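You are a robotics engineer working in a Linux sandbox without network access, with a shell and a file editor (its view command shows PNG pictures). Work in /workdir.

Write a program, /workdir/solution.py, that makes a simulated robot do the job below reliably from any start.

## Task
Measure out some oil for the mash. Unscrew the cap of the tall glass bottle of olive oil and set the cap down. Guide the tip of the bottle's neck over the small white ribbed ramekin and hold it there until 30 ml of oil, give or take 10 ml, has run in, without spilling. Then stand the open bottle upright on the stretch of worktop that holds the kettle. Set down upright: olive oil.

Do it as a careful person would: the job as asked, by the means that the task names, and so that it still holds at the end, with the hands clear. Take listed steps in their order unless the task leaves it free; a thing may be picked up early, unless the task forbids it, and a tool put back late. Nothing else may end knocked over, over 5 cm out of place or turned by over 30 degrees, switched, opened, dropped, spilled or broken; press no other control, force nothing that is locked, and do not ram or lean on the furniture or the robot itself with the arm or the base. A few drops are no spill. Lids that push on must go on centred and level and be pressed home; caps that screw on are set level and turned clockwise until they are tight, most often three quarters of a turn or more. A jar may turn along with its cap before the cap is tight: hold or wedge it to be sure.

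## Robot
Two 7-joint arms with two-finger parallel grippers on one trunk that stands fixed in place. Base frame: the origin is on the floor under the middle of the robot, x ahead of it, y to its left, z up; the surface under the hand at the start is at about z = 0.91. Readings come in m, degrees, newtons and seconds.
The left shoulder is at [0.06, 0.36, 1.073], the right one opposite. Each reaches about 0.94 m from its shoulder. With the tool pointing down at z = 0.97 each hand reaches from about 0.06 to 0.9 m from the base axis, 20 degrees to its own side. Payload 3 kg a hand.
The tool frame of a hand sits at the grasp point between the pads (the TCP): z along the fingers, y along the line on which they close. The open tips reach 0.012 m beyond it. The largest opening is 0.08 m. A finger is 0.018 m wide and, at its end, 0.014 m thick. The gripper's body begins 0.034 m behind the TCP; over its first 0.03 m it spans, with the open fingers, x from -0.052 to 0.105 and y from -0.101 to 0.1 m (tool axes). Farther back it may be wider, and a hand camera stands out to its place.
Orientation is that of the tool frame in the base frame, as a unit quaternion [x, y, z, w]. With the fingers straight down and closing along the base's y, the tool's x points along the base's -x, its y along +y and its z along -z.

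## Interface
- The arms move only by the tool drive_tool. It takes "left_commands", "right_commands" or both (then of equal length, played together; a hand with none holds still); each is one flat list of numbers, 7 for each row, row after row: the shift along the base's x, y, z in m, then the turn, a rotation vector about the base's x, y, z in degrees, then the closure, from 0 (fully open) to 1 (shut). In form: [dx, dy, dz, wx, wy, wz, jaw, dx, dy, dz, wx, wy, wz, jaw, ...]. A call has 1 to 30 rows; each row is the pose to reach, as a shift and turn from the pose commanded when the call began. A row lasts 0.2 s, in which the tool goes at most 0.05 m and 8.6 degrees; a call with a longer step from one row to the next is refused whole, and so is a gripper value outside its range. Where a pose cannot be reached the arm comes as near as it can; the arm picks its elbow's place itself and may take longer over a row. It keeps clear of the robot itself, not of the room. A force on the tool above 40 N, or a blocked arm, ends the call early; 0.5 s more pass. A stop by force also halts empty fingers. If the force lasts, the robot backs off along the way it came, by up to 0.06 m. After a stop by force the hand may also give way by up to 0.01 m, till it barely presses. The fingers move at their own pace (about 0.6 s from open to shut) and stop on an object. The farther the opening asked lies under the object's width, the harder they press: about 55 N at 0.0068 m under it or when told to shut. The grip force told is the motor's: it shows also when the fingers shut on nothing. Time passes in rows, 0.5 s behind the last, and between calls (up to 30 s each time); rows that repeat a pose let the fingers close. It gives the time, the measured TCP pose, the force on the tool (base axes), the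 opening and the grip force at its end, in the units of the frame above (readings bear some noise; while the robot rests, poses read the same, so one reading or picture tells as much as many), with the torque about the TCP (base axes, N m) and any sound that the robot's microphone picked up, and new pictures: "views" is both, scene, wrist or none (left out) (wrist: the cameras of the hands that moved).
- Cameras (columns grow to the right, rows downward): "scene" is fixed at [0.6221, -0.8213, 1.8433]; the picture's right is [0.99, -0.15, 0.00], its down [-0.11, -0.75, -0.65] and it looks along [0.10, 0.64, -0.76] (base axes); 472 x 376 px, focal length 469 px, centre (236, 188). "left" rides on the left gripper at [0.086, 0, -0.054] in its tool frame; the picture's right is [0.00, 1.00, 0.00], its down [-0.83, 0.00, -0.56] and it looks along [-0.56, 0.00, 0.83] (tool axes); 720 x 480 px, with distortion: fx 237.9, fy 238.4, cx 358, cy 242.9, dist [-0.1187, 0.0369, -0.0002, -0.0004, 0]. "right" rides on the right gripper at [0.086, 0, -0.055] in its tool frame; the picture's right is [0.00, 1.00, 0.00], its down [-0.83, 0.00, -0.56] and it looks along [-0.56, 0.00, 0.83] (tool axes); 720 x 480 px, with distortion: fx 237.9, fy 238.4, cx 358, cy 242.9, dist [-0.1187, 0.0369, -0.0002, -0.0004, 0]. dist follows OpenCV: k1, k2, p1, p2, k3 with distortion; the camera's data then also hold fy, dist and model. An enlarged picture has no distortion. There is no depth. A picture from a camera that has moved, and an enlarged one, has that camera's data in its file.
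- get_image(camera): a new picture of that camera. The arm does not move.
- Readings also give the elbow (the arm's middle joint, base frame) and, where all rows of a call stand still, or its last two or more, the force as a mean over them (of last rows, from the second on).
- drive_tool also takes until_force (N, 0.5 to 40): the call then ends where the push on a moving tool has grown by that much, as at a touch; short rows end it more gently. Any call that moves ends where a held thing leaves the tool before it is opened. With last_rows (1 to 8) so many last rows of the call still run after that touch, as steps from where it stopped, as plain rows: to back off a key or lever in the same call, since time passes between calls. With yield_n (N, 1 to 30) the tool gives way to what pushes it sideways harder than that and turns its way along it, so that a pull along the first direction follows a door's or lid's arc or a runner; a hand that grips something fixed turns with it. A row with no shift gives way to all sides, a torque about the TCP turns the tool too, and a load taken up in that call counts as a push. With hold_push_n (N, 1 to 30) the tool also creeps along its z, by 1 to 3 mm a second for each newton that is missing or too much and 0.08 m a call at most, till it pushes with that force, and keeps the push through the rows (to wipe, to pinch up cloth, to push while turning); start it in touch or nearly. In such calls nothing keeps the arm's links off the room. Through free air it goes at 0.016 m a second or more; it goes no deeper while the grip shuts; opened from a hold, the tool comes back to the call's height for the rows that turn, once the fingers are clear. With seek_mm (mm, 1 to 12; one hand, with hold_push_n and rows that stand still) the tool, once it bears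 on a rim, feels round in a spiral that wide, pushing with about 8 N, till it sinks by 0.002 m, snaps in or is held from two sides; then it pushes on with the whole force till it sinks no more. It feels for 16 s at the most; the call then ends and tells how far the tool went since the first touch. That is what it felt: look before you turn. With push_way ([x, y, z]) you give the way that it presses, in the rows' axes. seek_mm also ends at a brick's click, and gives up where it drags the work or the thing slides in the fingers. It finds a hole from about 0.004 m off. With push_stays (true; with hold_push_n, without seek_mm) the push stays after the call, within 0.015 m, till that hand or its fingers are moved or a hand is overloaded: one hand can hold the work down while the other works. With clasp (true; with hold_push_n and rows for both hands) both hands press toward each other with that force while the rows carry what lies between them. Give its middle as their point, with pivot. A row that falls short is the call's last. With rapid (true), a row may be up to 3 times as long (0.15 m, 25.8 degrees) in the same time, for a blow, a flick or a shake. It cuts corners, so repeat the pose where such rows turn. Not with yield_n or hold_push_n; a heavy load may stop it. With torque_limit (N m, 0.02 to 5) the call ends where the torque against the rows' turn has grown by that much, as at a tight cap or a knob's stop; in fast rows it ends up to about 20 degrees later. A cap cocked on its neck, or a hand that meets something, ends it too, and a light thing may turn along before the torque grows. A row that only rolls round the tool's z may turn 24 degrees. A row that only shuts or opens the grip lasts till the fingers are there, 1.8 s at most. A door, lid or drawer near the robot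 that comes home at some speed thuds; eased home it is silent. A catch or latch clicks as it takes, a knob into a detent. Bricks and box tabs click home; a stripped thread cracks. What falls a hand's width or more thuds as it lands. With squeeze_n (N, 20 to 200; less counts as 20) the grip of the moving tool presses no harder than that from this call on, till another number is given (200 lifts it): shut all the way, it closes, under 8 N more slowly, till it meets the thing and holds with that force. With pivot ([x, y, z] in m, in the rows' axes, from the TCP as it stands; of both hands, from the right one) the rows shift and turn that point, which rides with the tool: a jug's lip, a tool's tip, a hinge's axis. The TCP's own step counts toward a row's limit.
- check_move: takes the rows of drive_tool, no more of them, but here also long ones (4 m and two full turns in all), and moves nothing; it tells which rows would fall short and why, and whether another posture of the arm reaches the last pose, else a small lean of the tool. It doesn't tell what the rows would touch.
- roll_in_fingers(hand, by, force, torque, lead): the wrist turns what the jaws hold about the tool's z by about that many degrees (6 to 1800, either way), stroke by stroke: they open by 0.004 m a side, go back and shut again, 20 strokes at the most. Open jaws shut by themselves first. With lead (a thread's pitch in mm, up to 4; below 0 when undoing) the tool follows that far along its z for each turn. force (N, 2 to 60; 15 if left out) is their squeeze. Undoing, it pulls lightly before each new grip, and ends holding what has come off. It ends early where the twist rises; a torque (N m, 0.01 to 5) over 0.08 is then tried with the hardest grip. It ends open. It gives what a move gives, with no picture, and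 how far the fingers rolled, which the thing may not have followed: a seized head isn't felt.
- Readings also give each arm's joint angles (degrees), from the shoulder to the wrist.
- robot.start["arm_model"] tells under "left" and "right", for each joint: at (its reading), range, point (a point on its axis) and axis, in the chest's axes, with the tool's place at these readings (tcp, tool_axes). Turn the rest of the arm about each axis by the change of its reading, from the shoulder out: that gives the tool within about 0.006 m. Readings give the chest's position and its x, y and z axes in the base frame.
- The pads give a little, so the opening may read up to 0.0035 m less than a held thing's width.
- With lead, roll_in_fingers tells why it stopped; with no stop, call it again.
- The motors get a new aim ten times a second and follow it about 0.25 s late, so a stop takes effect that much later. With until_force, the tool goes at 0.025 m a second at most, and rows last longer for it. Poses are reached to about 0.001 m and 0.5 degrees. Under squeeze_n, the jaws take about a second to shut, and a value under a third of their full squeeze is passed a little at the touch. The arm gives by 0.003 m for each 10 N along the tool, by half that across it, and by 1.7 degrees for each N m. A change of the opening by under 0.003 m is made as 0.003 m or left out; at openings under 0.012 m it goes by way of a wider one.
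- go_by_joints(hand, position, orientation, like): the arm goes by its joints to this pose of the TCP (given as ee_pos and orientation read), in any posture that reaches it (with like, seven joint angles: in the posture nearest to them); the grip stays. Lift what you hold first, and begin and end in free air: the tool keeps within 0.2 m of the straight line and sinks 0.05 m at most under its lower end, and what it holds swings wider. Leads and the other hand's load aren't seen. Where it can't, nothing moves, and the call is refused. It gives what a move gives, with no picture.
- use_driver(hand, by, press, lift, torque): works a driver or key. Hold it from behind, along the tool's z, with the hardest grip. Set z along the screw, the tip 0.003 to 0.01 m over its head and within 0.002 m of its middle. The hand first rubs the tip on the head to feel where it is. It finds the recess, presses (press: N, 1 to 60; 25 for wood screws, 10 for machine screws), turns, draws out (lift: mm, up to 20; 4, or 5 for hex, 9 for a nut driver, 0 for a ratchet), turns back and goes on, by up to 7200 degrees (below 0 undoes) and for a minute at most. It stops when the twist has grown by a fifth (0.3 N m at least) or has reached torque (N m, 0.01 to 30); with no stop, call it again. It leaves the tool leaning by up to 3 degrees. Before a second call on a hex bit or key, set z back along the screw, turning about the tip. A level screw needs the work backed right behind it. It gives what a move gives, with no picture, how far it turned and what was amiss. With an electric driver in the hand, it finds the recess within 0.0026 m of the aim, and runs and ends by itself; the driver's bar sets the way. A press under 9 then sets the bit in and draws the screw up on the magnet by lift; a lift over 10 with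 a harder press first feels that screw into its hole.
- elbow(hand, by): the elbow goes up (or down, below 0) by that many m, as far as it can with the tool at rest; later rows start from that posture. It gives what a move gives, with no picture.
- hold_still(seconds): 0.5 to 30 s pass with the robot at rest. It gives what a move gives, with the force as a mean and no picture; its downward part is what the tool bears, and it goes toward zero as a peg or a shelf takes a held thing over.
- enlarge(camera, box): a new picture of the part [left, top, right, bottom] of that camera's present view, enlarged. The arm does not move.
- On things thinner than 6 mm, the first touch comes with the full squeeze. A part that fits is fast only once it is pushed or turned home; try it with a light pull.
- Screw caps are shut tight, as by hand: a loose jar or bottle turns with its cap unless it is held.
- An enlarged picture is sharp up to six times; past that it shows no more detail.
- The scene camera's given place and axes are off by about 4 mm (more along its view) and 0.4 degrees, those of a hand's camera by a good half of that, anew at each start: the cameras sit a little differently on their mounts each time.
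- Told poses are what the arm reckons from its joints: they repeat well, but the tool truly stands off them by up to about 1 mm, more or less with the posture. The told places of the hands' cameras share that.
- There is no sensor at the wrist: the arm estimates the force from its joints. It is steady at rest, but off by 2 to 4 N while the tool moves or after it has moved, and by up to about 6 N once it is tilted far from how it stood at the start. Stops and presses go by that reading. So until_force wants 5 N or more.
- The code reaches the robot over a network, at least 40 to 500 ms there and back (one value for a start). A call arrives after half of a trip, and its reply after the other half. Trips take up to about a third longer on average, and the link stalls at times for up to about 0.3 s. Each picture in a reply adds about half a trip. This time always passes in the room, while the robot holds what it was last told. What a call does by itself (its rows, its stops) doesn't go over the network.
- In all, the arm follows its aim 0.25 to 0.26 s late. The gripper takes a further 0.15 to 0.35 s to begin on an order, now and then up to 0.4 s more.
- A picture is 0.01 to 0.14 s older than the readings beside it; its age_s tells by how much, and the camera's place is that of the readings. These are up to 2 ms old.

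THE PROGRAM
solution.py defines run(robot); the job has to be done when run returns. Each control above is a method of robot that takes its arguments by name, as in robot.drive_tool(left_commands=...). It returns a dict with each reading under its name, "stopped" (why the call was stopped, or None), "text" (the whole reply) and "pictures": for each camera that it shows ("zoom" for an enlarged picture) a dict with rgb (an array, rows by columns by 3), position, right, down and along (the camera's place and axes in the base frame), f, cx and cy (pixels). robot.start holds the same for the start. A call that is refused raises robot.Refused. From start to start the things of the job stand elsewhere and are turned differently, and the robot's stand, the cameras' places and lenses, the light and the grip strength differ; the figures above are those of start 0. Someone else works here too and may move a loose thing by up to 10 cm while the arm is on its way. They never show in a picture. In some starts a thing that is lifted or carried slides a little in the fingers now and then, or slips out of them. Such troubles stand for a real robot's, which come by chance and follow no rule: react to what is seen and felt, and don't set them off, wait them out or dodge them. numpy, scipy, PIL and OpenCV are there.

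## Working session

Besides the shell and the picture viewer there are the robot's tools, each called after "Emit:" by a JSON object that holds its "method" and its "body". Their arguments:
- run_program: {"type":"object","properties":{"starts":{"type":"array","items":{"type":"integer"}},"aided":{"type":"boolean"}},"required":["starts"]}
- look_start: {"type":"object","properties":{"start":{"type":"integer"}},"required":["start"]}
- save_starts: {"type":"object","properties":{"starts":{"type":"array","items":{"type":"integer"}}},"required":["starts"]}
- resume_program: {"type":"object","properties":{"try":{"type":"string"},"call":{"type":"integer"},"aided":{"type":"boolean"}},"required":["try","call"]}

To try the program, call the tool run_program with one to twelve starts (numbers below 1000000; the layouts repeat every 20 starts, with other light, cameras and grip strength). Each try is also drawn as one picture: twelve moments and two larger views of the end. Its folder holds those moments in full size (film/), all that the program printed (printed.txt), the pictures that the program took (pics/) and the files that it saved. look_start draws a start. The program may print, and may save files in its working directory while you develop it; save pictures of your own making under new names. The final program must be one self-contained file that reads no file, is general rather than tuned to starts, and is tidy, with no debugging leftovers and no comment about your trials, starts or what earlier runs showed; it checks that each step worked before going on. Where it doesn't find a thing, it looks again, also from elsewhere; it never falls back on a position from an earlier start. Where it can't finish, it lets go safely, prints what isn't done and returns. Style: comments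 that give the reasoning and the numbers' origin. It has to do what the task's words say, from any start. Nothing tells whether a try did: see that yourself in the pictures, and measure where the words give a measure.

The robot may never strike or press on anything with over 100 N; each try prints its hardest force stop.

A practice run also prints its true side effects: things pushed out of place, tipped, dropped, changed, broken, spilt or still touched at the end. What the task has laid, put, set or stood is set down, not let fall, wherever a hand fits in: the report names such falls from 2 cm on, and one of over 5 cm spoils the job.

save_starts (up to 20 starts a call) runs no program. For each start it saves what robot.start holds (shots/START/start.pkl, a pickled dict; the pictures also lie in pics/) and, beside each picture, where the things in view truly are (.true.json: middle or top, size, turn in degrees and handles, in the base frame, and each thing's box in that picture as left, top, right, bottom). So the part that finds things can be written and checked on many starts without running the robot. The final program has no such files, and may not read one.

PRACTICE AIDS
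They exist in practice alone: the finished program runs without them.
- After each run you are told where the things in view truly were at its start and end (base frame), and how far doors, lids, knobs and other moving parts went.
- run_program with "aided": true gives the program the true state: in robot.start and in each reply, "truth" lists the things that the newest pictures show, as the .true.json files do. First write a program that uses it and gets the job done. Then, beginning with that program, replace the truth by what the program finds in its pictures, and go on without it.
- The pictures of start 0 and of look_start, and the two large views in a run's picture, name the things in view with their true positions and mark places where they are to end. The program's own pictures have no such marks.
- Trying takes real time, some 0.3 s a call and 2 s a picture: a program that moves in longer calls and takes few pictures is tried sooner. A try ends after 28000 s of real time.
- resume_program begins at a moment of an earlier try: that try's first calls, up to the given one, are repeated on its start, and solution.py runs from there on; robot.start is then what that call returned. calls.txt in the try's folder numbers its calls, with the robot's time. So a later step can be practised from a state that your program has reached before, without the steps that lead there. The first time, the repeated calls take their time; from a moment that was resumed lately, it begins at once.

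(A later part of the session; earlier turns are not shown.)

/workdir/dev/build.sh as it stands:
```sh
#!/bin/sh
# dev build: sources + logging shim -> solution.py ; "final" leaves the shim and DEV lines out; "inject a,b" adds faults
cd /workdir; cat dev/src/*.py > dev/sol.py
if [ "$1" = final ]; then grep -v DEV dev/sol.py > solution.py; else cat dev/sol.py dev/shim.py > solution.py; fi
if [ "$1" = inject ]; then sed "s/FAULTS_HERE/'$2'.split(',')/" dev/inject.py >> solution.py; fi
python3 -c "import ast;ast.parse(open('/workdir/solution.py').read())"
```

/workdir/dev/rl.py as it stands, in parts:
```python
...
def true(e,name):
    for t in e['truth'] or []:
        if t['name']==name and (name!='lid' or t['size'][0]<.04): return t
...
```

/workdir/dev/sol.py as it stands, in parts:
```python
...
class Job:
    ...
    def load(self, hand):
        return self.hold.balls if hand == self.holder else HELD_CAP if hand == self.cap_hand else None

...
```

```bash
cd /workdir; cat dev/src/40_vision.py
```

```text
# =================================================================================================
# Seeing.  Each thing is found by trying a model of it at many places and asking the pictures.
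# =================================================================================================

class View:
    """One picture with its camera.  Colours are kept as logarithms, so contrasts ignore exposure."""

    def __init__(self, picture, grey=None):
        self.grey = grey        # the worktop's colour in this camera, which tells its colour cast
        self.origin = np.array(picture["position"])
        self.axes = np.array([picture["right"], picture["down"], picture["along"]])
        self.focal = np.array([picture["f"], picture.get("fy") or picture["f"]])
        self.centre = np.array([picture["cx"], picture["cy"]])
        self.distortion = picture.get("dist")
        self.rgb = picture["rgb"].astype(np.float32)
        self.size = np.array(self.rgb.shape[1::-1])
        self.log = np.log(cv2.GaussianBlur(self.rgb, (0, 0), 0.7) + 8)   # +8 calms the grain in the dark
        self.light = self.log.mean(2)
        # Lamps and shadows shift colours between blue and orange; glass and oil make them greener.
        self.green = 1.5 * (self.log[..., 1] - self.light)

    def project(self, points):
        local = (points - self.origin) @ self.axes.T
        flat = local[..., :2] / np.maximum(local[..., 2:], 1e-3)
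        if self.distortion is not None:     # the tangential terms stay under half a pixel
            square = np.minimum((flat ** 2).sum(-1, keepdims=True), 9)
            flat = flat * (1 + self.distortion[0] * square + self.distortion[1] * square ** 2)
        return flat * self.focal + self.centre

    def sample(self, image, points):
        """The image's values where the points show, NaN outside the picture."""
        pixels = self.project(points).astype(np.float32).reshape(-1, points.shape[-2], 2)
        values = cv2.remap(image, pixels, None, cv2.INTER_LINEAR,
                           borderMode=cv2.BORDER_CONSTANT, borderValue=(np.nan,) * 3)
        return values.reshape(points.shape[:-1] + image.shape[2:])

    def pixels_per_metre(self, point):
        return self.focal[0] / max((point - self.origin) @ self.axes[2], 0.02)

    def blurred(self, image, point, metres):
        """The image smoothed over that length at the distance of the point."""
        return cv2.GaussianBlur(image, (0, 0), max(0.3, metres * self.pixels_per_metre(point)))


def circle(radius, height, count=32):
    return heading(np.linspace(0, 2 * np.pi, count, endpoint=False)) * radius + UP * height


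def grid(low, high, step):
    ranges = [np.arange(a, b + s / 2, s) for a, b, s in np.broadcast(low, high, step)]
    return np.stack(np.meshgrid(*ranges), -1).reshape(-1, len(ranges))


def in_parts(score, trials, size=4000):
    """The scores of many trials, in parts of that size to spare memory."""
    return np.concatenate([score(trials[first:first + size]) for first in range(0, len(trials), size)])


def best_place(score, low, high, step):
    """The place in a rectangle that scores highest, to a quarter of the step, and its score."""
    for _ in range(2):
        places = grid(low, high, step)
        scores = in_parts(score, places)
        best = places[scores.argmax()]
        low, high, step = best - step, best + step, step / 4
    return best, scores.max()


def contrast(difference, limit):
    """Mean of differences, each cut off, so that a few bright spots cannot stand in for a shape."""
    return np.clip(np.nan_to_num(difference), -limit, limit).mean(-1) / limit


def find_corner(view):
    """The front right corner of the worktop, where its speckle ends, and how sharply it ends."""
    xs, ys = np.arange(0.3, 0.8, 0.002), np.arange(-0.7, 0.05, 0.002)
    light = view.sample(view.light, at_height(np.stack(np.meshgrid(xs, ys, indexing="ij"), -1), 0))

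    def edge(lines):
        """The line with a step in brightness all along it and more speckle after it than before."""
        whole = np.isfinite(lines).mean(1) > 0.5
        lines = np.where(whole[:, None], lines, 0)
        # Straight edges do not vary along a line and those of things are rare on it: speckle remains.
        rough = np.log(np.nanmedian(np.abs(np.exp(lines[:, 3:]) - np.exp(lines[:, :-3])), 1) + 0.3)
        rough[~whole] = np.nan
        span = 12
        scores = np.nan_to_num([(rough[i:i + span].mean() - rough[i - span:i].mean())
                                * np.sqrt(np.nanmedian(np.abs(lines[i + 1] - lines[i - 1])))
                                for i in range(span, len(lines) - span)])
        return span + scores.argmax(), scores.max()

    i, front_rise = edge(light[:, ys > -0.25])
    j, end_rise = edge(light[i:].T)
    return np.array([xs[i], ys[j]]), min(front_rise, end_rise)


def find_kettle(views, low, high):
    """A cream body between a black base and a black lid."""
    front = heading(rad(np.linspace(120, 240, 9)))
    base, lid = front * 0.085 + UP * 0.017, circle(0.04, 0.225, 9)
    foot, shoulder = front * 0.078 + UP * 0.06, front * 0.064 + UP * 0.185
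    around = front * 0.115

    def score(places):
        total = 0
        for view in views:
            light = [view.sample(view.blurred(view.light, at_height(low, 0), 0.003),
                                 at_height(places, 0)[:, None] + part)
                     for part in (base, foot, lid, shoulder, around)]
            total += (contrast(light[1] - light[0], 1.5) + contrast(light[3] - light[2], 1.5)
                      + contrast(light[4] - light[0], 1.0)) / 3
        return total / len(views)
    return best_place(score, low, high, 0.008)


def find_ramekin(view, low, high):
    """A ring that is brighter than both its sides and whose two edges run along it.

    In the shade of an arm little of the brightness is left, but the edges keep their direction.
    """
    light = view.blurred(view.light, at_height((low + high) / 2, RAMEKIN_HEIGHT), 0.001)
    outward = circle(1, 0, 48)
    along = np.cross(UP, outward)

    def score(places):
        ring = at_height(places, RAMEKIN_HEIGHT - RIM_BEAD)[:, None] + (RAMEKIN_RADIUS - RIM_BEAD) * outward
        across, crest, total = unit(np.cross(along, ring - view.origin)), view.sample(light, ring), 0
        for side in (across, -across):
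            edge = ring + RIM_BEAD * side
            steep, flat = ((view.sample(light, edge + 0.0015 * way) - view.sample(light, edge - 0.0015 * way)) ** 2
                           for way in (side, along))
            total += contrast((steep - flat) / (steep + flat + 0.015 ** 2), 1)      # 0.015 is the grain
            total += contrast(crest - view.sample(light, ring + 0.005 * side), 0.12)
        return total / 4
    return best_place(score, low, high, 0.003)


def find_tumbler(views, low, high):
    """The rim of the clear glass is a thin ring that is darker than both its sides."""
    places, outward = grid(low, high, 0.002), circle(1, 0, 48)
    columns = len(np.unique(places[:, 0]))

    def scores(view):
        light = view.blurred(view.light, at_height((low + high) / 2, TUMBLER_HEIGHT), 0.0008)

        def score(part):
            ring = at_height(part, TUMBLER_HEIGHT)[:, None] + TUMBLER_RADIUS * outward
            across = 0.003 * unit(np.cross(np.cross(UP, outward), ring - view.origin))
            sides = np.minimum(view.sample(light, ring + across), view.sample(light, ring - across))
            return contrast(sides - view.sample(light, ring), 0.05)
        # Each camera is off in its own way by more than the rim is wide, so each gets 4 mm of play.
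        return maximum_filter(in_parts(score, places).reshape(-1, columns), 5).ravel()

    total = np.mean([scores(view) for view in views], 0)
    return np.median(places[total > total.max() - 0.02], 0), total.max()


def goldness(view):
    """1 on the cap's deep gold, 0 on everything paler (floor, wood) or yellower (sponge)."""
    red, green, blue = np.moveaxis(view.log - view.grey, 2, 0)
    return np.clip((red - blue - 0.55) / 0.3, 0, 1) * np.clip((red - green - 0.08) / 0.08, 0, 1)


def cap_outline(view, places, top):
    """Points on the outline of a cap with its top at that height, and the outward direction there."""
    middle = at_height(places, top - CAP_HEIGHT / 2)[:, None]
    sight = unit(middle - view.origin)
    away = unit(sight * [1, 1, 0] + 1e-6)
    across = np.cross(away, UP)
    cos, sin = circle(1, 0).T[:2, :, None]
    # The outline is the far half of the top's edge and the near half of the bottom's.
    edge = middle + CAP_RADIUS * (cos * across + sin * away) + CAP_HEIGHT / 2 * UP * np.sign(sin.round(6))
    return edge, unit(cos * across * np.abs(sight[..., 2:]) + sin * np.cross(across, sight))


def find_cap(view, low, high, top):
    """The cap with its top at that height: gold inside the outline of its cylinder, and not around it."""
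    gold = goldness(view)

    def score(places):
        edge, outward = cap_outline(view, places, top)
        inside = [view.sample(gold, edge - depth * outward) for depth in (0.0015, 0.006)]
        outside = [view.sample(gold, edge + depth * outward) for depth in (0.0015, 0.006)]
        return contrast(sum(inside) - sum(outside), 2)
    return best_place(score, low, high, 0.004)


def refine_cap(view, xy, top):
    """From close by a lamp's reflection can whiten half the cap, so go by the outline's edges alone."""
    def score(places):
        edge, outward = cap_outline(view, places, top)
        step = view.sample(view.log, edge - 0.0006 * outward) - view.sample(view.log, edge + 0.0006 * outward)
        return contrast(np.linalg.norm(step, axis=-1), 0.6)
    return best_place(score, xy - 0.009, xy + 0.009, 0.0006)


# Patches of the bottle's labels: (side: +1 front, -1 back, half width, from, to, white or green).
LABELS = [(1, 0.0255, 0.094, 0.169, "white"), (1, 0.0255, 0.034, 0.094, "green"),
          (-1, 0.022, 0.038, 0.147, "white")]


def label_evidence(view, feet, axes, reach):
    """How well the labels' borders show for bottles with these feet and axes (front, side, up).

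    `reach` is how far to either side of a border the picture is read.  Gives a score of up to 1
    for each pose and the weight that it deserves, which is small when a label is seen edge-on.
    """
    middle = feet.mean(0)
    channels = {"white": view.blurred(view.log[..., 0], middle, reach / 4),     # the glass takes out red
                "green": view.blurred(view.log[..., 1] - view.log[..., 0], middle, reach / 4)}
    sight = view.origin - (feet + 0.1 * axes[..., 2])
    facing = (sight * axes[..., 0]).sum(-1) - np.array([[1], [-1]]) * BOTTLE_HALF
    facing /= np.linalg.norm(sight, axis=-1)
    scores = np.zeros(len(feet))
    for side, half, bottom, top, colour in LABELS:
        seen = side * facing[(1 - side) // 2] > 0.05
        if not seen.any():
            continue
        steps = np.linspace(0.12, 0.88, 6)
        borders = [(np.full(6, s * half), bottom + steps * (top - bottom), s, 0) for s in (-1, 1)]
        borders += [((2 * steps - 1) * half, np.full(6, h), 0, s) for h, s in ((bottom, -1), (top, 1))]
        parts = []
        for across, height, out_across, out_up in borders:
            inside, outside = (view.sample(channels[colour], feet[seen, None] + np.stack(
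                [np.full(6, side * BOTTLE_HALF), across + d * out_across, height + 1.5 * d * out_up], -1)
                @ np.swapaxes(axes[seen], 1, 2)) for d in (-reach, reach))
            parts.append(contrast(inside - outside, 0.5))
        # Any edge in the room can pass for one border; only a label has all four.
        scores[seen] += (np.mean(parts, 0) + np.min(parts, 0)) / 2 * (0.55 if side > 0 else 0.9)
    return scores, np.clip(np.maximum(facing[0], -facing[1]) / 0.35, 0, 1)


# The bottle's cross-section is a square with round corners: (height, half a flat, corner radius).
PROFILE = np.array([(0.0, 0.016, 0.0145), (0.191, 0.016, 0.0143), (0.199, 0.0135, 0.016),
                    (0.212, 0.007, 0.015), (0.225, 0.001, 0.0134), (0.23, 0.0, 0.0132), (0.3, 0.0, 0.0132)])


def outline_evidence(view, feet, axes, reach, heights):
    """How well the glass's outline shows at these heights, up to 1, for bottles with these feet and
    axes.  The glass makes whatever is behind it greener by about 0.1."""
    flat, radius = (np.interp(heights, PROFILE[:, 0], column) for column in PROFILE.T[1:])
    slope = np.gradient(1.3 * flat + radius, heights)       # of the surface near a corner
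    eye = np.einsum("nij,ni->nj", axes, view.origin - feet)[:, None]    # in the bottle's own axes
    # A sloping surface is grazed where a post as wide as its cone at the height of the eye would be.
    grazed = (radius + slope * (eye[..., 2] - heights))[..., None]
    channel = view.blurred(view.green, feet.mean(0) + heights.mean() * axes[0, :, 2], reach / 2)
    sides = []
    for sign in (-1, 1):
        outward = sign * unit(-eye[..., 1::-1]) * [1, -1]
        for _ in range(3):
            corner = np.sign(outward) * flat[:, None]
            outward = sign * unit(corner + outward * grazed - eye[..., :2])[..., ::-1] * [1, -1]
        inside, outside = (view.sample(channel, feet[:, None] + np.dstack(
            [corner + outward * (radius[:, None] + d), np.tile(heights, (len(feet), 1))])
            @ np.swapaxes(axes, 1, 2)) for d in (-reach, reach))
        sides.append(contrast(inside - outside, 0.1))
    return (np.mean(sides, 0) + np.min(sides, 0)) / 2


def upright(yaw):
    return np.stack([heading(yaw), heading(yaw + np.pi / 2), np.broadcast_to(UP, yaw.shape + (3,))], -1)


def find_bottle(view, places):
    """The standing bottle by its labels, at or near one of the places: place, yaw and score."""
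    def score(poses, reach):
        feet, axes = at_height(poses, 0), upright(poses[:, 2])
        return np.prod(label_evidence(view, feet, axes, reach), 0)

    def around(places, yaws):
        return np.column_stack([np.repeat(places, len(yaws), 0), np.tile(yaws, len(places))])

    poses = around(places, rad(np.arange(0, 360, 10)))
    poses = poses[np.argsort(-in_parts(lambda part: score(part, 0.003), poses, 25000))]
    # Follow up the best of each quarter turn: half of the front label can pass for the back label.
    leads = np.concatenate([poses[poses[:, 2] // (np.pi / 2) == k][:3] for k in range(4)])
    nudges = around(grid([-0.003] * 2, [0.003] * 2, 0.001), rad(np.arange(-8, 9, 1.0)))
    poses = (leads[:, None] + nudges).reshape(-1, 3)
    scores = score(poses, 0.0015)
    # The score is flat over a millimetre or two, so take the middle of its top.
    best = poses[scores.argmax()]
    offsets = np.column_stack([poses[:, :2] - best[:2], wrap(poses[:, 2] - best[2])])
    near_top = (scores > scores.max() - 0.04) & (np.abs(offsets) < [0.006, 0.006, 0.3]).all(1)
    best = best + offsets[near_top].mean(0)
    return best[:2], best[2], scores.max()


def centre_bottle(view, xy, yaw):
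    """The standing bottle from close by, by its outline, and the score."""
    def score(places):
        return outline_evidence(view, at_height(places, 0), upright(np.full(len(places), yaw)),
                                0.0015, np.arange(0.05, 0.262, 0.004))
    return best_place(score, xy - 0.022, xy + 0.022, 0.002)


def find_shoulder(view, pose, expected):
    """Where the bottle's shoulder is in the hand that bears this camera (tool x and z), and the score.

    Only 6 cm of the outline show, which tell their place to a millimetre but hardly their slope.
    """
    position, axes = pose

    def score(trials, reach):
        x, z, pitch, y = trials.T[..., None]
        up = np.cos(pitch) * axes[:, 0] - np.sin(pitch) * axes[:, 2]
        across = np.broadcast_to(axes[:, 1], up.shape)
        feet = position + x * axes[:, 0] + y * across + z * axes[:, 2] - SHOULDER * up
        return outline_evidence(view, feet, np.stack([np.cross(across, up), across, up], -1),
                                reach, np.arange(0.166, 0.256, 0.003))

    def climb(best):
        random, spread = np.random.default_rng(0), np.array([0.003, 0.003, 0.05, 0.002])
        for reach in [0.0012] * 2 + [0.0008] * 6:
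            trials = best + spread * random.normal(size=(300, 4))
            scores = score(trials, reach)
            top = trials[np.argsort(-scores)[:25]]
            best, spread = top.mean(0), 1.4 * top.std(0)
        return best[:2], scores.max()

    trials = grid([0.02, -0.015, -0.2, -0.003], [0.09, 0.035, 0.2, 0.003], [0.0035, 0.0035, 0.04, 0.003])
    found, stayed = climb(trials[score(trials, 0.002).argmax()]), climb(np.array([*expected, 0, 0]))
    # Edges in the room behind the glass can mimic a slide, so that has to fit clearly better.
    return found if found[1] > stayed[1] + 0.05 else stayed


def fit_rim(view, centre):
    """The middle of the ramekin's rim as this camera sees it, and the share of edge points that fit.

    The rim is a bright ring of round section.  Its sharp edges are the outer one on the far side
    and the inner one on the near side.  Fitting the height as well takes the camera's mounting error
    out of the level reading.
    """
    offset = rad(np.r_[-100:101:4, 124:237:4])
    azimuth = np.arctan2(*(centre - view.origin)[1::-1]) + offset
    light = view.blurred(view.light, centre, 0.0002)

    def edge(middle):
        ring = middle + (RAMEKIN_RADIUS - RIM_BEAD) * heading(azimuth)
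        normal = unit(np.cross(heading(azimuth + np.pi / 2), ring - view.origin))
        normal *= (np.sign((normal * heading(azimuth)).sum(1)) * np.where(offset < 2, 1, -1))[:, None]
        return ring + RIM_BEAD * normal, normal

    for reach in (0.004, 0.002, 0.001):
        points, normal = edge(centre)
        steps = np.arange(-reach, reach, 0.0001)
        profile = np.nan_to_num(view.sample(light, points[:, None] + steps[:, None] * normal[:, None]))
        found = points + steps[2 + (profile[:, :-4] - profile[:, 4:]).argmax(1), None] * normal
        # Each edge point fixes a plane through the camera, which the ring has to touch.
        planes = unit(np.cross(heading(azimuth + np.pi / 2), found - view.origin))
        fit = least_squares(lambda middle: ((edge(middle)[0] - found) * planes).sum(1), centre,
                            loss="cauchy", f_scale=0.0002, x_scale=0.001, gtol=1e-14)
        centre = fit.x
    return centre, np.mean(np.abs(fit.fun) < 0.0003)


def unscreened(camera, points, screen):
    """Those of the points that the hull `screen` does not hide from a camera at that place."""
    lines = points[:, None] + np.linspace(0.03, 0.9, 50)[:, None] * (camera - points[:, None])
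    return points[gap_between(lines, np.zeros(50), *screen) > 0]


def read_oil(view, rim, screen):
    """The millilitres in the ramekin, or None if the hull `screen` hides too much of it.

    Once the floor is covered, the oil's edge on the far wall tells the depth.  Until then the oil is
    a puddle about 3 mm thick, and its area tells how much there is.
    """
    floor = rim + UP * (RAMEKIN_FLOOR - RAMEKIN_HEIGHT + RIM_BEAD)
    green = view.blurred(view.green, rim, 0.0002)
    far_side = np.arctan2(*(rim - view.origin)[1::-1]) + rad(np.r_[-50:51])
    wall = unscreened(view.origin, floor + RAMEKIN_BORE * heading(far_side), screen)
    if len(wall) < 25:
        return None
    # The median along the wall evens out its ribs and the grain, and ignores the stream.
    heights = np.arange(-0.003, 0.024, 0.0001)
    profile = np.median(view.sample(green, wall[:, None] + heights[:, None] * UP), 0)
    white = np.median(profile[-50:])
    # Oil is greener than the china by 0.1, by more while it runs, and by as little as 0.04 at rest in
    # deep shade; bare china varies by 0.015.  The edge is where half of the colour is left.
    greener, depth = profile - white, 0.0
    if greener.max() > 0.03:
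        depth = heights[np.argmax((heights > heights[greener.argmax()]) & (greener < min(0.05, greener.max() / 2)))]
    spots = grid([-0.034] * 2, [0.034] * 2, 0.002)
    spots = floor + np.pad(spots[np.hypot(*spots.T) < 0.034], [(0, 0), (0, 1)])
    at_rim = spots + (view.origin - spots) * (rim - floor)[2] / (view.origin - floor)[2]
    spots = unscreened(view.origin, spots[np.linalg.norm(at_rim - rim, axis=1) < RAMEKIN_BORE], screen)
    puddle = 0.003 * np.mean(view.sample(green, spots) > white + 0.12) if len(spots) else 0
    return max(depth, puddle) * np.pi * RAMEKIN_BORE ** 2 * 1e6
```

Emit:
{"method": "run_program", "body": {"starts": [56,45], "aided": true}}

```text
start 56: the program ran to its end; ended at 314 s after 284 calls; force stops 0; side effects: none; picture: runs/033_start56/film.png
truly, at the start (base frame, m): olive oil bottle middle [0.75, -0.087, 1.054], turned 179.0 degrees; ramekin middle [0.61, -0.106, 0.933], turned -113.0 degrees; right kitchen unit worktop top [0.788, -0.199, 0.91], turned -90.0 degrees; lid middle [0.75, -0.087, 1.191], turned 179.0 degrees
truly, at the end (base frame, m): olive oil bottle middle [0.609, -0.261, 1.054], turned 180.0 degrees; ramekin middle [0.61, -0.106, 0.933], turned -113.0 degrees; right kitchen unit worktop top [0.788, -0.199, 0.91], turned -90.0 degrees
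truly, parts that move: kettle lid turns from 0 (shut) to 82 (open) degrees: -0 at the start, -0 to -0 on the way, -0 at the end; kettle switch turns from 0 (shut) to 14 (open) degrees: 0 at the start, 0 to 0 on the way, 0 at the end; kitchen unit cupboard drawer slides from 0 (shut) to 475 (open) mm: 0 at the start, 0 to 0 on the way, 0 at the end; microwave door turns from 0 (shut) to 100 (open) degrees: 0 at the start, 0 to 0 on the way, 0 at the end; microwave turntable turns from 0 (shut) to 90 (open) degrees: 0 at the start, 0 to 0 on the way, 0 at the end
Planning anew: the bottle now stands where there is room to work.
Planning anew: injected.
Done: 30 ml of oil are in the ramekin, and the open bottle stands on the worktop.

start 45: the program ran to its end; ended at 258 s after 268 calls; force stops 0; side effects: none; picture: runs/033_start45/film.png
truly, at the start (base frame, m): olive oil bottle middle [0.642, -0.133, 1.054], turned -73.0 degrees; ramekin middle [0.765, 0.094, 0.933], turned -39.0 degrees; right kitchen unit worktop top [0.788, -0.099, 0.91], turned -90.0 degrees; lid middle [0.642, -0.133, 1.191], turned -73.0 degrees
truly, at the end (base frame, m): olive oil bottle middle [0.733, -0.056, 1.054], turned -102.0 degrees; ramekin middle [0.765, 0.094, 0.933], turned -39.0 degrees; right kitchen unit worktop top [0.788, -0.099, 0.91], turned -90.0 degrees
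truly, parts that move: tap spout turns from 0 (shut) to 60 (open) degrees: 0 at the start, 0 to 0 on the way, 0 at the end; kettle lid turns from 0 (shut) to 82 (open) degrees: -0 at the start, -0 to -0 on the way, -0 at the end; kettle switch turns from 0 (shut) to 14 (open) degrees: 0 at the start, 0 to 0 on the way, 0 at the end; kitchen unit cupboard drawer slides from 0 (shut) to 475 (open) mm: 0 at the start, 0 to 0 on the way, 0 at the end
Planning anew: injected.
Done: 30 ml of oil are in the ramekin, and the open bottle stands on the worktop.
```

View /workdir/runs/033_start56/film.png

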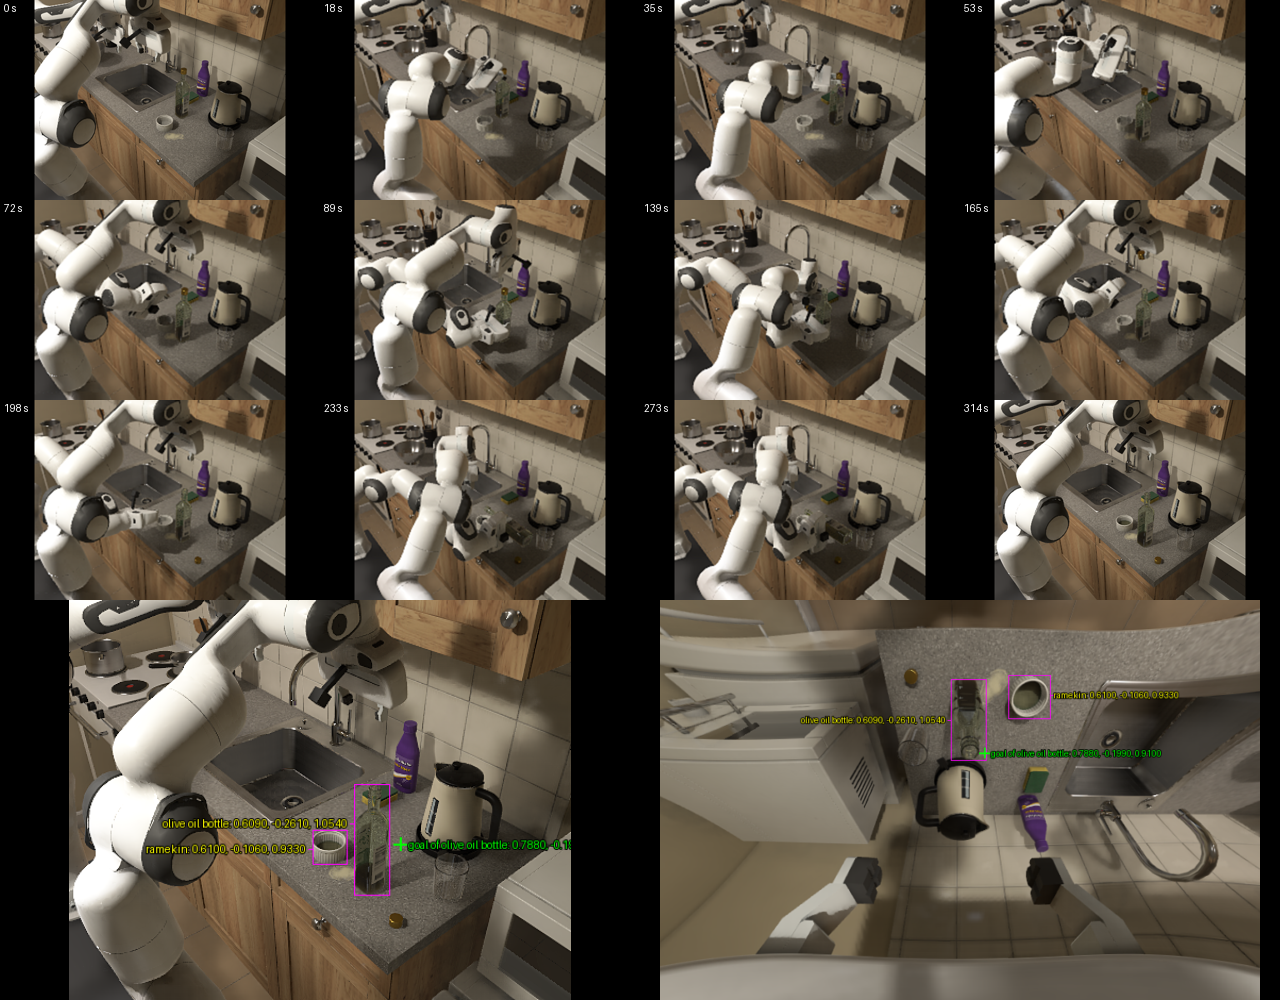

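```bash
cd /workdir; python3 dev/sum.py 033 | grep -v Done: | cut -c1-420; ls runs/033_start56 runs/033_start56/film; grep -A3 "touch_down" runs/033_start56/log.txt | grep set_cap | cut -c1-200
```

```text
== 033_start45 cpu 1.6 conf 0.82 tumerr 3 tum:l:0.95 bot:r:0.85 ram:r:0.88 c:5mm:0.44 bias:3,2:0.49 cap:0.55 cap:0.90 <INJECT lost> c:0mm:0.47 
  #67 ANEW: injected. bot:r:0.79 ram:r:0.89 cap:0.75 c:6mm:0.45 bias:3,1:0.49 gauge:0.84/1.00 c:2mm:0.54 
  hold h 0.119..0.127 pitch -0..1 score>=0.42  oil |94.6° 1 6 10 11 13 16 18 19 22 23 24 25 24 |95.2° 25 27 29 =29.6
== 033_start56 cpu 4.4 conf 0.84 tumerr 4 tum:l:0.51 bot:r:0.45 ram:r:0.91 c:11mm:0.77 w:117:0.26 w:79:0.26 w:2:0.32 w:4:0.53 w:3:0.33 w:5:0.59 w:4:0.85 c:4mm:0.78 
  #57 ANEW: the bottle now stands where there is room to work. bot:r:0.11 bot:l:0.72 ram:r:0.91 c:8mm:0.64 bias:2,2:0.48 cap:0.73 cap:0.87 <INJECT lost> c:3mm:0.64 
  #120 ANEW: injected. bot:r:0.27 bot:l:0.29 bot:s:0.27 bot:l:0.73 ram:r:0.91 cap:0.72 c:7mm:0.65 bias:1,4:0.48 gauge:0.81/0.89 c:4mm:0.67 
  hold h 0.120..0.121 pitch -1..0 score>=0.38  oil |94.0° 5 10 13 20 23 25 29 =30.0
runs/033_start56:
calls.txt
film
film.png
log.pkl
log.txt
pics
printed.txt
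solution.py

runs/033_start56/film:
00_0s.png
01_18s.png
02_35s.png
03_53s.png
04_72s.png
05_89s.png
06_139s.png
07_165s.png
08_198s.png
09_233s.png
10_273s.png
11_314s.png
#137 176.7 set_cap_down/_touch2/touch_down drive r [0.5695, -0.3921, 0.9359] F[1.5, -0.4, 1.2] gap 0.0316 q[-8, 5, 4, 134, -1, 41, 13]
#138 179.7 set_cap_down/_touch2/touch_down drive r [0.5696, -0.3921, 0.9274] F[1.8, 0.6, 1.6] gap 0.0316 q[-8, 6, 4, 134, -1, 40, 14] STOP stopped in row 12 (right hand): the force on the tool changed
#139 181.5 set_cap_down/jaws drive r [0.5696, -0.3921, 0.9274] F[1.9, 0.6, 1.4] gap 0.0496 q[-8, 6, 4, 134, -1, 40, 14]
```

```bash
cd /workdir; sh dev/build.sh; python3 - <<'E'
import json,glob
f=sorted(glob.glob('/workdir/shots/0/pics/*scene*.true.json'))[0]
for t in json.load(open(f)) if isinstance(json.load(open(f)),list) else json.load(open(f)).values(): print(t)
E
```

```text
0.0
[{'name': 'olive oil bottle', 'centre': [0.734, -0.205, 1.054], 'size': [0.062, 0.062, 0.288], 'yaw': -48.0, 'tilt': 0, 'foot_top_z': [0.91, 1.198], 'box': [226, 163, 262, 252]}, {'name': 'ramekin', 'centre': [0.737, 0.039, 0.933], 'size': [0.09, 0.088, 0.046], 'yaw': 50.0, 'tilt': 0, 'foot_top_z': [0.91, 0.956], 'box': [213, 142, 245, 177]}, {'name': 'right kitchen unit worktop', 'top': [0.788, -0.149, 0.91], 'size': [0.515, 0.596], 'yaw': -90.0}, {'name': 'lid', 'centre': [0.734, -0.205, 1.191], 'size': [0.033, 0.033, 0.02], 'yaw': -48.0, 'tilt': 0, 'foot_top_z': [1.181, 1.201], 'box': [237, 148, 253, 168]}, {'name': 'kettle lid', 'centre': [0.898, -0.226, 1.125], 'handles': [[0.898, -0.21, 1.148]], 'moves': 'turns', 'axis': [1.0, 0.0, 0.0], 'pivot': [0.898, -0.284, 1.125], 'now': -0.0, 'shut_open': [0.0, 82.0], 'box': [296, 160, 355, 204]}, {'name': 'tumbler', 'centre': [0.657, -0.35,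 0.956], 'size': [0.08, 0.078, 0.092], 'yaw': 180.0, 'tilt': 0, 'foot_top_z': [0.91, 1.002], 'box': [197, 261, 236, 314]}]
```

Emit:
{"method": "run_program", "body": {"starts": [46,47,48,49,50,51,52,54,55,57,58,59], "aided": true}}

```text
start 46: the program ran to its end; ended at 359 s after 244 calls; force stops 0; side effects: none; picture: runs/034_start46/film.png
truly, at the start (base frame, m): olive oil bottle middle [0.668, -0.253, 1.054], turned -98.0 degrees; ramekin middle [0.566, 0.074, 0.933], turned -145.0 degrees; right kitchen unit worktop top [0.788, -0.149, 0.91], turned -90.0 degrees; lid middle [0.668, -0.253, 1.191], turned -98.0 degrees; tumbler middle [0.601, -0.35, 0.956], turned 180.0 degrees
truly, at the end (base frame, m): olive oil bottle middle [0.567, -0.08, 1.054], turned -91.0 degrees; ramekin middle [0.566, 0.074, 0.933], turned -145.0 degrees; right kitchen unit worktop top [0.788, -0.149, 0.91], turned -90.0 degrees
truly, parts that move: kettle lid turns from 0 (shut) to 82 (open) degrees: -0 at the start, -0 to -0 on the way, -0 at the end; kettle switch turns from 0 (shut) to 14 (open) degrees: 0 at the start, 0 to 0 on the way, 0 at the end; kitchen unit cupboard drawer slides from 0 (shut) to 475 (open) mm: 0 at the start, 0 to 0 on the way, 0 at the end; tap spout turns from 0 (shut) to 60 (open) degrees: 0 at the start, 0 to 0 on the way, 0 at the end; tap lever turns from 0 (shut) to 40 (open) degrees: -0 at the start, -0 to -0 on the way, -0 at the end
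Planning anew: the bottle now stands where there is room to work.
Done: 28 ml of oil are in the ramekin, and the open bottle stands on the worktop.

start 47: the program ran to its end; ended at 264 s after 260 calls; force stops 0; side effects: none; picture: runs/034_start47/film.png
truly, at the start (base frame, m): olive oil bottle middle [0.664, -0.147, 1.054], turned 60.0 degrees; ramekin middle [0.532, -0.103, 0.933], turned -163.0 degrees; right kitchen unit worktop top [0.788, -0.149, 0.91], turned -90.0 degrees; lid middle [0.664, -0.147, 1.191], turned 60.0 degrees
truly, at the end (base frame, m): olive oil bottle middle [0.679, -0.08, 1.054], turned 96.0 degrees; ramekin middle [0.532, -0.103, 0.933], turned -163.0 degrees; right kitchen unit worktop top [0.788, -0.149, 0.91], turned -90.0 degrees
truly, parts that move: kettle lid turns from 0 (shut) to 82 (open) degrees: -0 at the start, -0 to -0 on the way, -0 at the end; kettle switch turns from 0 (shut) to 14 (open) degrees: 0 at the start, 0 to 0 on the way, 0 at the end; kitchen unit cupboard drawer slides from 0 (shut) to 475 (open) mm: 0 at the start, 0 to 0 on the way, 0 at the end; microwave door turns from 0 (shut) to 100 (open) degrees: 0 at the start, 0 to 0 on the way, 0 at the end; tap lever turns from 0 (shut) to 40 (open) degrees: -0 at the start, -0 to -0 on the way, -0 at the end; tap spout turns from 0 (shut) to 60 (open) degrees: 0 at the start, 0 to 0 on the way, 0 at the end
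Planning anew: the bottle now stands where there is room to work.
Done: 29 ml of oil are in the ramekin, and the open bottle stands on the worktop.

start 48: the program ran to its end; ended at 283 s after 239 calls; force stops 0; side effects: none; picture: runs/034_start48/film.png
truly, at the start (base frame, m): olive oil bottle middle [0.503, -0.121, 1.054], turned 95.0 degrees; ramekin middle [0.69, 0.055, 0.933], turned -31.0 degrees; right kitchen unit worktop top [0.788, -0.149, 0.91], turned -90.0 degrees; lid middle [0.503, -0.121, 1.191], turned 95.0 degrees; tumbler middle [0.578, -0.35, 0.956], turned 180.0 degrees
truly, at the end (base frame, m): olive oil bottle middle [0.546, 0.035, 1.054], turned 172.0 degrees; ramekin middle [0.69, 0.055, 0.933], turned -31.0 degrees; right kitchen unit worktop top [0.788, -0.149, 0.91], turned -90.0 degrees
truly, parts that move: kettle switch turns from 0 (shut) to 14 (open) degrees: 0 at the start, 0 to 0 on the way, 0 at the end; kitchen unit cupboard drawer slides from 0 (shut) to 475 (open) mm: 0 at the start, 0 to 0 on the way, 0 at the end; kettle lid turns from 0 (shut) to 82 (open) degrees: -0 at the start, -0 to -0 on the way, -0 at the end; microwave door turns from 0 (shut) to 100 (open) degrees: 0 at the start, 0 to 0 on the way, 0 at the end; microwave turntable turns from 0 (shut) to 90 (open) degrees: 0 at the start, 0 to 0 on the way, 0 at the end
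Done: 26 ml of oil are in the ramekin, and the open bottle stands on the worktop.

start 49: the program ran to its end; ended at 291 s after 220 calls; force stops 0; side effects: none; picture: runs/034_start49/film.png
truly, at the start (base frame, m): olive oil bottle middle [0.632, 0.14, 1.054], turned 78.0 degrees; ramekin middle [0.527, -0.144, 0.933], turned -84.0 degrees; right kitchen unit worktop top [0.788, -0.099, 0.91], turned -90.0 degrees; lid middle [0.632, 0.14, 1.191], turned 78.0 degrees
truly, at the end (base frame, m): olive oil bottle middle [0.658, -0.064, 1.054], turned 30.0 degrees; ramekin middle [0.527, -0.144, 0.933], turned -84.0 degrees; right kitchen unit worktop top [0.788, -0.099, 0.91], turned -90.0 degrees
truly, parts that move: kettle lid turns from 0 (shut) to 82 (open) degrees: -0 at the start, -0 to -0 on the way, -0 at the end; kettle switch turns from 0 (shut) to 14 (open) degrees: 0 at the start, 0 to 0 on the way, 0 at the end; kitchen unit cupboard drawer slides from 0 (shut) to 475 (open) mm: 0 at the start, 0 to 0 on the way, 0 at the end; tap spout turns from 0 (shut) to 60 (open) degrees: 0 at the start, 0 to 0 on the way, 0 at the end
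Done: 30 ml of oil are in the ramekin, and the open bottle stands on the worktop.

start 50: the program ran to its end; ended at 250 s after 235 calls; force stops 0; side effects: none; picture: runs/034_start50/film.png
truly, at the start (base frame, m): olive oil bottle middle [0.617, -0.077, 1.054], turned 162.0 degrees; ramekin middle [0.673, 0.059, 0.933], turned 178.0 degrees; right kitchen unit worktop top [0.788, -0.099, 0.91], turned -90.0 degrees; lid middle [0.617, -0.077, 1.191], turned 162.0 degrees
truly, at the end (base frame, m): olive oil bottle middle [0.541, 0.04, 1.054], turned -153.0 degrees; ramekin middle [0.673, 0.059, 0.933], turned 178.0 degrees; right kitchen unit worktop top [0.788, -0.099, 0.91], turned -90.0 degrees
truly, parts that move: kettle lid turns from 0 (shut) to 82 (open) degrees: -0 at the start, -0 to -0 on the way, -0 at the end; kettle switch turns from 0 (shut) to 14 (open) degrees: 0 at the start, 0 to 0 on the way, 0 at the end; microwave door turns from 0 (shut) to 100 (open) degrees: 0 at the start, 0 to 0 on the way, 0 at the end; microwave turntable turns from 0 (shut) to 90 (open) degrees: 0 at the start, 0 to 0 on the way, 0 at the end; tap spout turns from 0 (shut) to 60 (open) degrees: 0 at the start, 0 to 0 on the way, 0 at the end
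Done: 30 ml of oil are in the ramekin, and the open bottle stands on the worktop.

start 51: the program ran to its end; ended at 257 s after 222 calls; force stops 0; side effects: none; picture: runs/034_start51/film.png
truly, at the start (base frame, m): olive oil bottle middle [0.59, -0.092, 1.054], turned 23.0 degrees; ramekin middle [0.736, -0.029, 0.933], turned -67.0 degrees; right kitchen unit worktop top [0.788, -0.149, 0.91], turned -90.0 degrees; lid middle [0.59, -0.092, 1.191], turned 23.0 degrees
truly, at the end (base frame, m): olive oil bottle middle [0.59, -0.075, 1.054], turned 18.0 degrees; ramekin middle [0.736, -0.029, 0.933], turned -67.0 degrees; right kitchen unit worktop top [0.788, -0.149, 0.91], turned -90.0 degrees
truly, parts that move: kettle lid turns from 0 (shut) to 82 (open) degrees: -0 at the start, -0 to -0 on the way, -0 at the end; kettle switch turns from 0 (shut) to 14 (open) degrees: 0 at the start, 0 to 0 on the way, 0 at the end; kitchen unit cupboard drawer slides from 0 (shut) to 475 (open) mm: 0 at the start, 0 to 0 on the way, 0 at the end; tap lever turns from 0 (shut) to 40 (open) degrees: -0 at the start, -0 to -0 on the way, -0 at the end; tap spout turns from 0 (shut) to 60 (open) degrees: 0 at the start, 0 to 0 on the way, 0 at the end
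Planning anew: the left hand fell short: out of reach.
Done: 31 ml of oil are in the ramekin, and the open bottle stands on the worktop.

start 52: the program ran to its end; ended at 340 s after 239 calls; force stops 0; side effects: none; picture: runs/034_start52/film.png
truly, at the start (base frame, m): olive oil bottle middle [0.657, -0.22, 1.054], turned -110.0 degrees; ramekin middle [0.628, -0.032, 0.933], turned -70.0 degrees; right kitchen unit worktop top [0.788, -0.099, 0.91], turned -90.0 degrees; lid middle [0.657, -0.22, 1.191], turned -110.0 degrees
truly, at the end (base frame, m): olive oil bottle middle [0.623, -0.152, 1.054], turned -100.0 degrees; ramekin middle [0.628, -0.032, 0.933], turned -70.0 degrees; right kitchen unit worktop top [0.788, -0.099, 0.91], turned -90.0 degrees
truly, parts that move: kettle lid turns from 0 (shut) to 82 (open) degrees: -0 at the start, -0 to -0 on the way, -0 at the end; kettle switch turns from 0 (shut) to 14 (open) degrees: 0 at the start, 0 to 0 on the way, 0 at the end; kitchen unit cupboard drawer slides from 0 (shut) to 475 (open) mm: 0 at the start, 0 to 0 on the way, 0 at the end; microwave door turns from 0 (shut) to 100 (open) degrees: 0 at the start, 0 to 0 on the way, 0 at the end
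Planning anew: the bottle now stands where there is room to work.
Done: 31 ml of oil are in the ramekin, and the open bottle stands on the worktop.

start 54: the program ran to its end; ended at 238 s after 216 calls; force stops 0; side effects: none; picture: runs/034_start54/film.png
truly, at the start (base frame, m): olive oil bottle middle [0.66, -0.126, 1.054], turned -74.0 degrees; ramekin middle [0.674, -0.263, 0.933], turned 169.0 degrees; right kitchen unit worktop top [0.788, -0.199, 0.91], turned -90.0 degrees; lid middle [0.66, -0.126, 1.191], turned -74.0 degrees
truly, at the end (base frame, m): olive oil bottle middle [0.651, -0.109, 1.054], turned -78.0 degrees; ramekin middle [0.674, -0.263, 0.933], turned 169.0 degrees; right kitchen unit worktop top [0.788, -0.199, 0.91], turned -90.0 degrees
truly, parts that move: tap spout turns from 0 (shut) to 60 (open) degrees: 0 at the start, 0 to 0 on the way, 0 at the end; kettle lid turns from 0 (shut) to 82 (open) degrees: -0 at the start, -0 to -0 on the way, -0 at the end; kettle switch turns from 0 (shut) to 14 (open) degrees: 0 at the start, 0 to 0 on the way, 0 at the end; kitchen unit cupboard drawer slides from 0 (shut) to 475 (open) mm: 0 at the start, 0 to 0 on the way, 0 at the end; microwave door turns from 0 (shut) to 100 (open) degrees: 0 at the start, 0 to 0 on the way, 0 at the end; microwave turntable turns from 0 (shut) to 90 (open) degrees: 0 at the start, 0 to 0 on the way, 0 at the end
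Done: 30 ml of oil are in the ramekin, and the open bottle stands on the worktop.

start 55: the program ran to its end; ended at 286 s after 207 calls; force stops 0; side effects: none; picture: runs/034_start55/film.png
truly, at the start (base frame, m): olive oil bottle middle [0.632, -0.059, 1.054], turned 86.0 degrees; ramekin middle [0.758, 0.042, 0.933], turned 174.0 degrees; right kitchen unit worktop top [0.788, -0.149, 0.91], turned -90.0 degrees; lid middle [0.632, -0.059, 1.191], turned 86.0 degrees; kettle lid middle [0.898, -0.226, 1.125], turned to -0.0 degrees (shut 0.0, open 82.0); tumbler middle [0.622, -0.35, 0.956], turned 180.0 degrees
truly, at the end (base frame, m): olive oil bottle middle [0.626, -0.035, 1.054], turned 120.0 degrees; ramekin middle [0.758, 0.042, 0.933], turned 174.0 degrees; right kitchen unit worktop top [0.788, -0.149, 0.91], turned -90.0 degrees
truly, parts that move: kettle lid turns from 0 (shut) to 82 (open) degrees: -0 at the start, -0 to -0 on the way, -0 at the end; kettle switch turns from 0 (shut) to 14 (open) degrees: 0 at the start, 0 to 0 on the way, 0 at the end; kitchen unit cupboard drawer slides from 0 (shut) to 475 (open) mm: 0 at the start, 0 to 0 on the way, 0 at the end; microwave door turns from 0 (shut) to 100 (open) degrees: 0 at the start, 0 to 0 on the way, 0 at the end; tap spout turns from 0 (shut) to 60 (open) degrees: 0 at the start, 0 to 0 on the way, 0 at the end; tap lever turns from 0 (shut) to 40 (open) degrees: -0 at the start, -0 to -0 on the way, -0 at the end
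Done: 30 ml of oil are in the ramekin, and the open bottle stands on the worktop.

start 57: the program ran to its end; ended at 295 s after 229 calls; force stops 0; side effects: none; picture: runs/034_start57/film.png
truly, at the start (base frame, m): olive oil bottle middle [0.807, -0.098, 1.054], turned -92.0 degrees; ramekin middle [0.713, -0.216, 0.933], turned 96.0 degrees; right kitchen unit worktop top [0.788, -0.199, 0.91], turned -90.0 degrees
truly, at the end (base frame, m): olive oil bottle middle [0.65, -0.078, 1.054], turned -66.0 degrees; ramekin middle [0.713, -0.216, 0.933], turned 96.0 degrees; right kitchen unit worktop top [0.788, -0.199, 0.91], turned -90.0 degrees
truly, parts that move: kettle lid turns from 0 (shut) to 82 (open) degrees: -0 at the start, -0 to -0 on the way, -0 at the end; kettle switch turns from 0 (shut) to 14 (open) degrees: 0 at the start, 0 to 0 on the way, 0 at the end; kitchen unit cupboard drawer slides from 0 (shut) to 475 (open) mm: 0 at the start, 0 to 0 on the way, 0 at the end; microwave door turns from 0 (shut) to 100 (open) degrees: 0 at the start, 0 to 0 on the way, 0 at the end
Planning anew: the bottle now stands where there is room to work.
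Done: 28 ml of oil are in the ramekin, and the open bottle stands on the worktop.

start 58: the program ran to its end; ended at 386 s after 293 calls; force stops 0; side effects: none; picture: runs/034_start58/film.png
truly, at the start (base frame, m): olive oil bottle middle [0.722, -0.193, 1.054], turned 47.0 degrees; ramekin middle [0.652, 0.066, 0.933], turned -42.0 degrees; right kitchen unit worktop top [0.788, -0.149, 0.91], turned -90.0 degrees; lid middle [0.722, -0.193, 1.191], turned 47.0 degrees
truly, at the end (base frame, m): olive oil bottle middle [0.618, -0.081, 1.054], turned 78.0 degrees; ramekin middle [0.652, 0.066, 0.933], turned -42.0 degrees; right kitchen unit worktop top [0.788, -0.149, 0.91], turned -90.0 degrees
truly, parts that move: kettle lid turns from 0 (shut) to 82 (open) degrees: -0 at the start, -0 to -0 on the way, -0 at the end; kettle switch turns from 0 (shut) to 14 (open) degrees: 0 at the start, 0 to 0 on the way, 0 at the end; kitchen unit cupboard drawer slides from 0 (shut) to 475 (open) mm: 0 at the start, 0 to 0 on the way, 0 at the end; microwave door turns from 0 (shut) to 100 (open) degrees: 0 at the start, 0 to 0 on the way, 0 at the end; microwave turntable turns from 0 (shut) to 90 (open) degrees: 0 at the start, 0 to 0 on the way, 0 at the end; tap spout turns from 0 (shut) to 60 (open) degrees: 0 at the start, 0 to 0 on the way, 0 at the end
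Planning anew: the bottle now stands where there is room to work.
Planning anew: the bottle slid in the fingers.
Done: 32 ml of oil are in the ramekin, and the open bottle stands on the worktop.

start 59: the program ran to its end; ended at 319 s after 293 calls; force stops 0; side effects: none; picture: runs/034_start59/film.png
truly, at the start (base frame, m): olive oil bottle middle [0.646, -0.335, 1.054], turned -117.0 degrees; ramekin middle [0.645, -0.088, 0.933], turned 154.0 degrees; right kitchen unit worktop top [0.788, -0.199, 0.91], turned -90.0 degrees; lid middle [0.646, -0.335, 1.191], turned -117.0 degrees
truly, at the end (base frame, m): olive oil bottle middle [0.555, -0.212, 1.054], turned -126.0 degrees; ramekin middle [0.645, -0.088, 0.933], turned 154.0 degrees; right kitchen unit worktop top [0.788, -0.199, 0.91], turned -90.0 degrees
truly, parts that move: tap spout turns from 0 (shut) to 60 (open) degrees: 0 at the start, 0 to 0 on the way, 0 at the end; kettle lid turns from 0 (shut) to 82 (open) degrees: -0 at the start, -0 to -0 on the way, -0 at the end; kettle switch turns from 0 (shut) to 14 (open) degrees: 0 at the start, 0 to 0 on the way, 0 at the end; kitchen unit cupboard drawer slides from 0 (shut) to 475 (open) mm: 0 at the start, 0 to 0 on the way, 0 at the end; microwave door turns from 0 (shut) to 100 (open) degrees: 0 at the start, 0 to 0 on the way, 0 at the end; microwave turntable turns from 0 (shut) to 90 (open) degrees: 0 at the start, 0 to 0 on the way, 0 at the end; tap lever turns from 0 (shut) to 40 (open) degrees: -0 at the start, -0 to -0 on the way, -0 at the end
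Planning anew: the bottle now stands where there is room to work.
Planning anew: the right arm left its way: another posture.
Planning anew: the bottle slid in the fingers.
Done: 30 ml of oil are in the ramekin, and the open bottle stands on the worktop.
```

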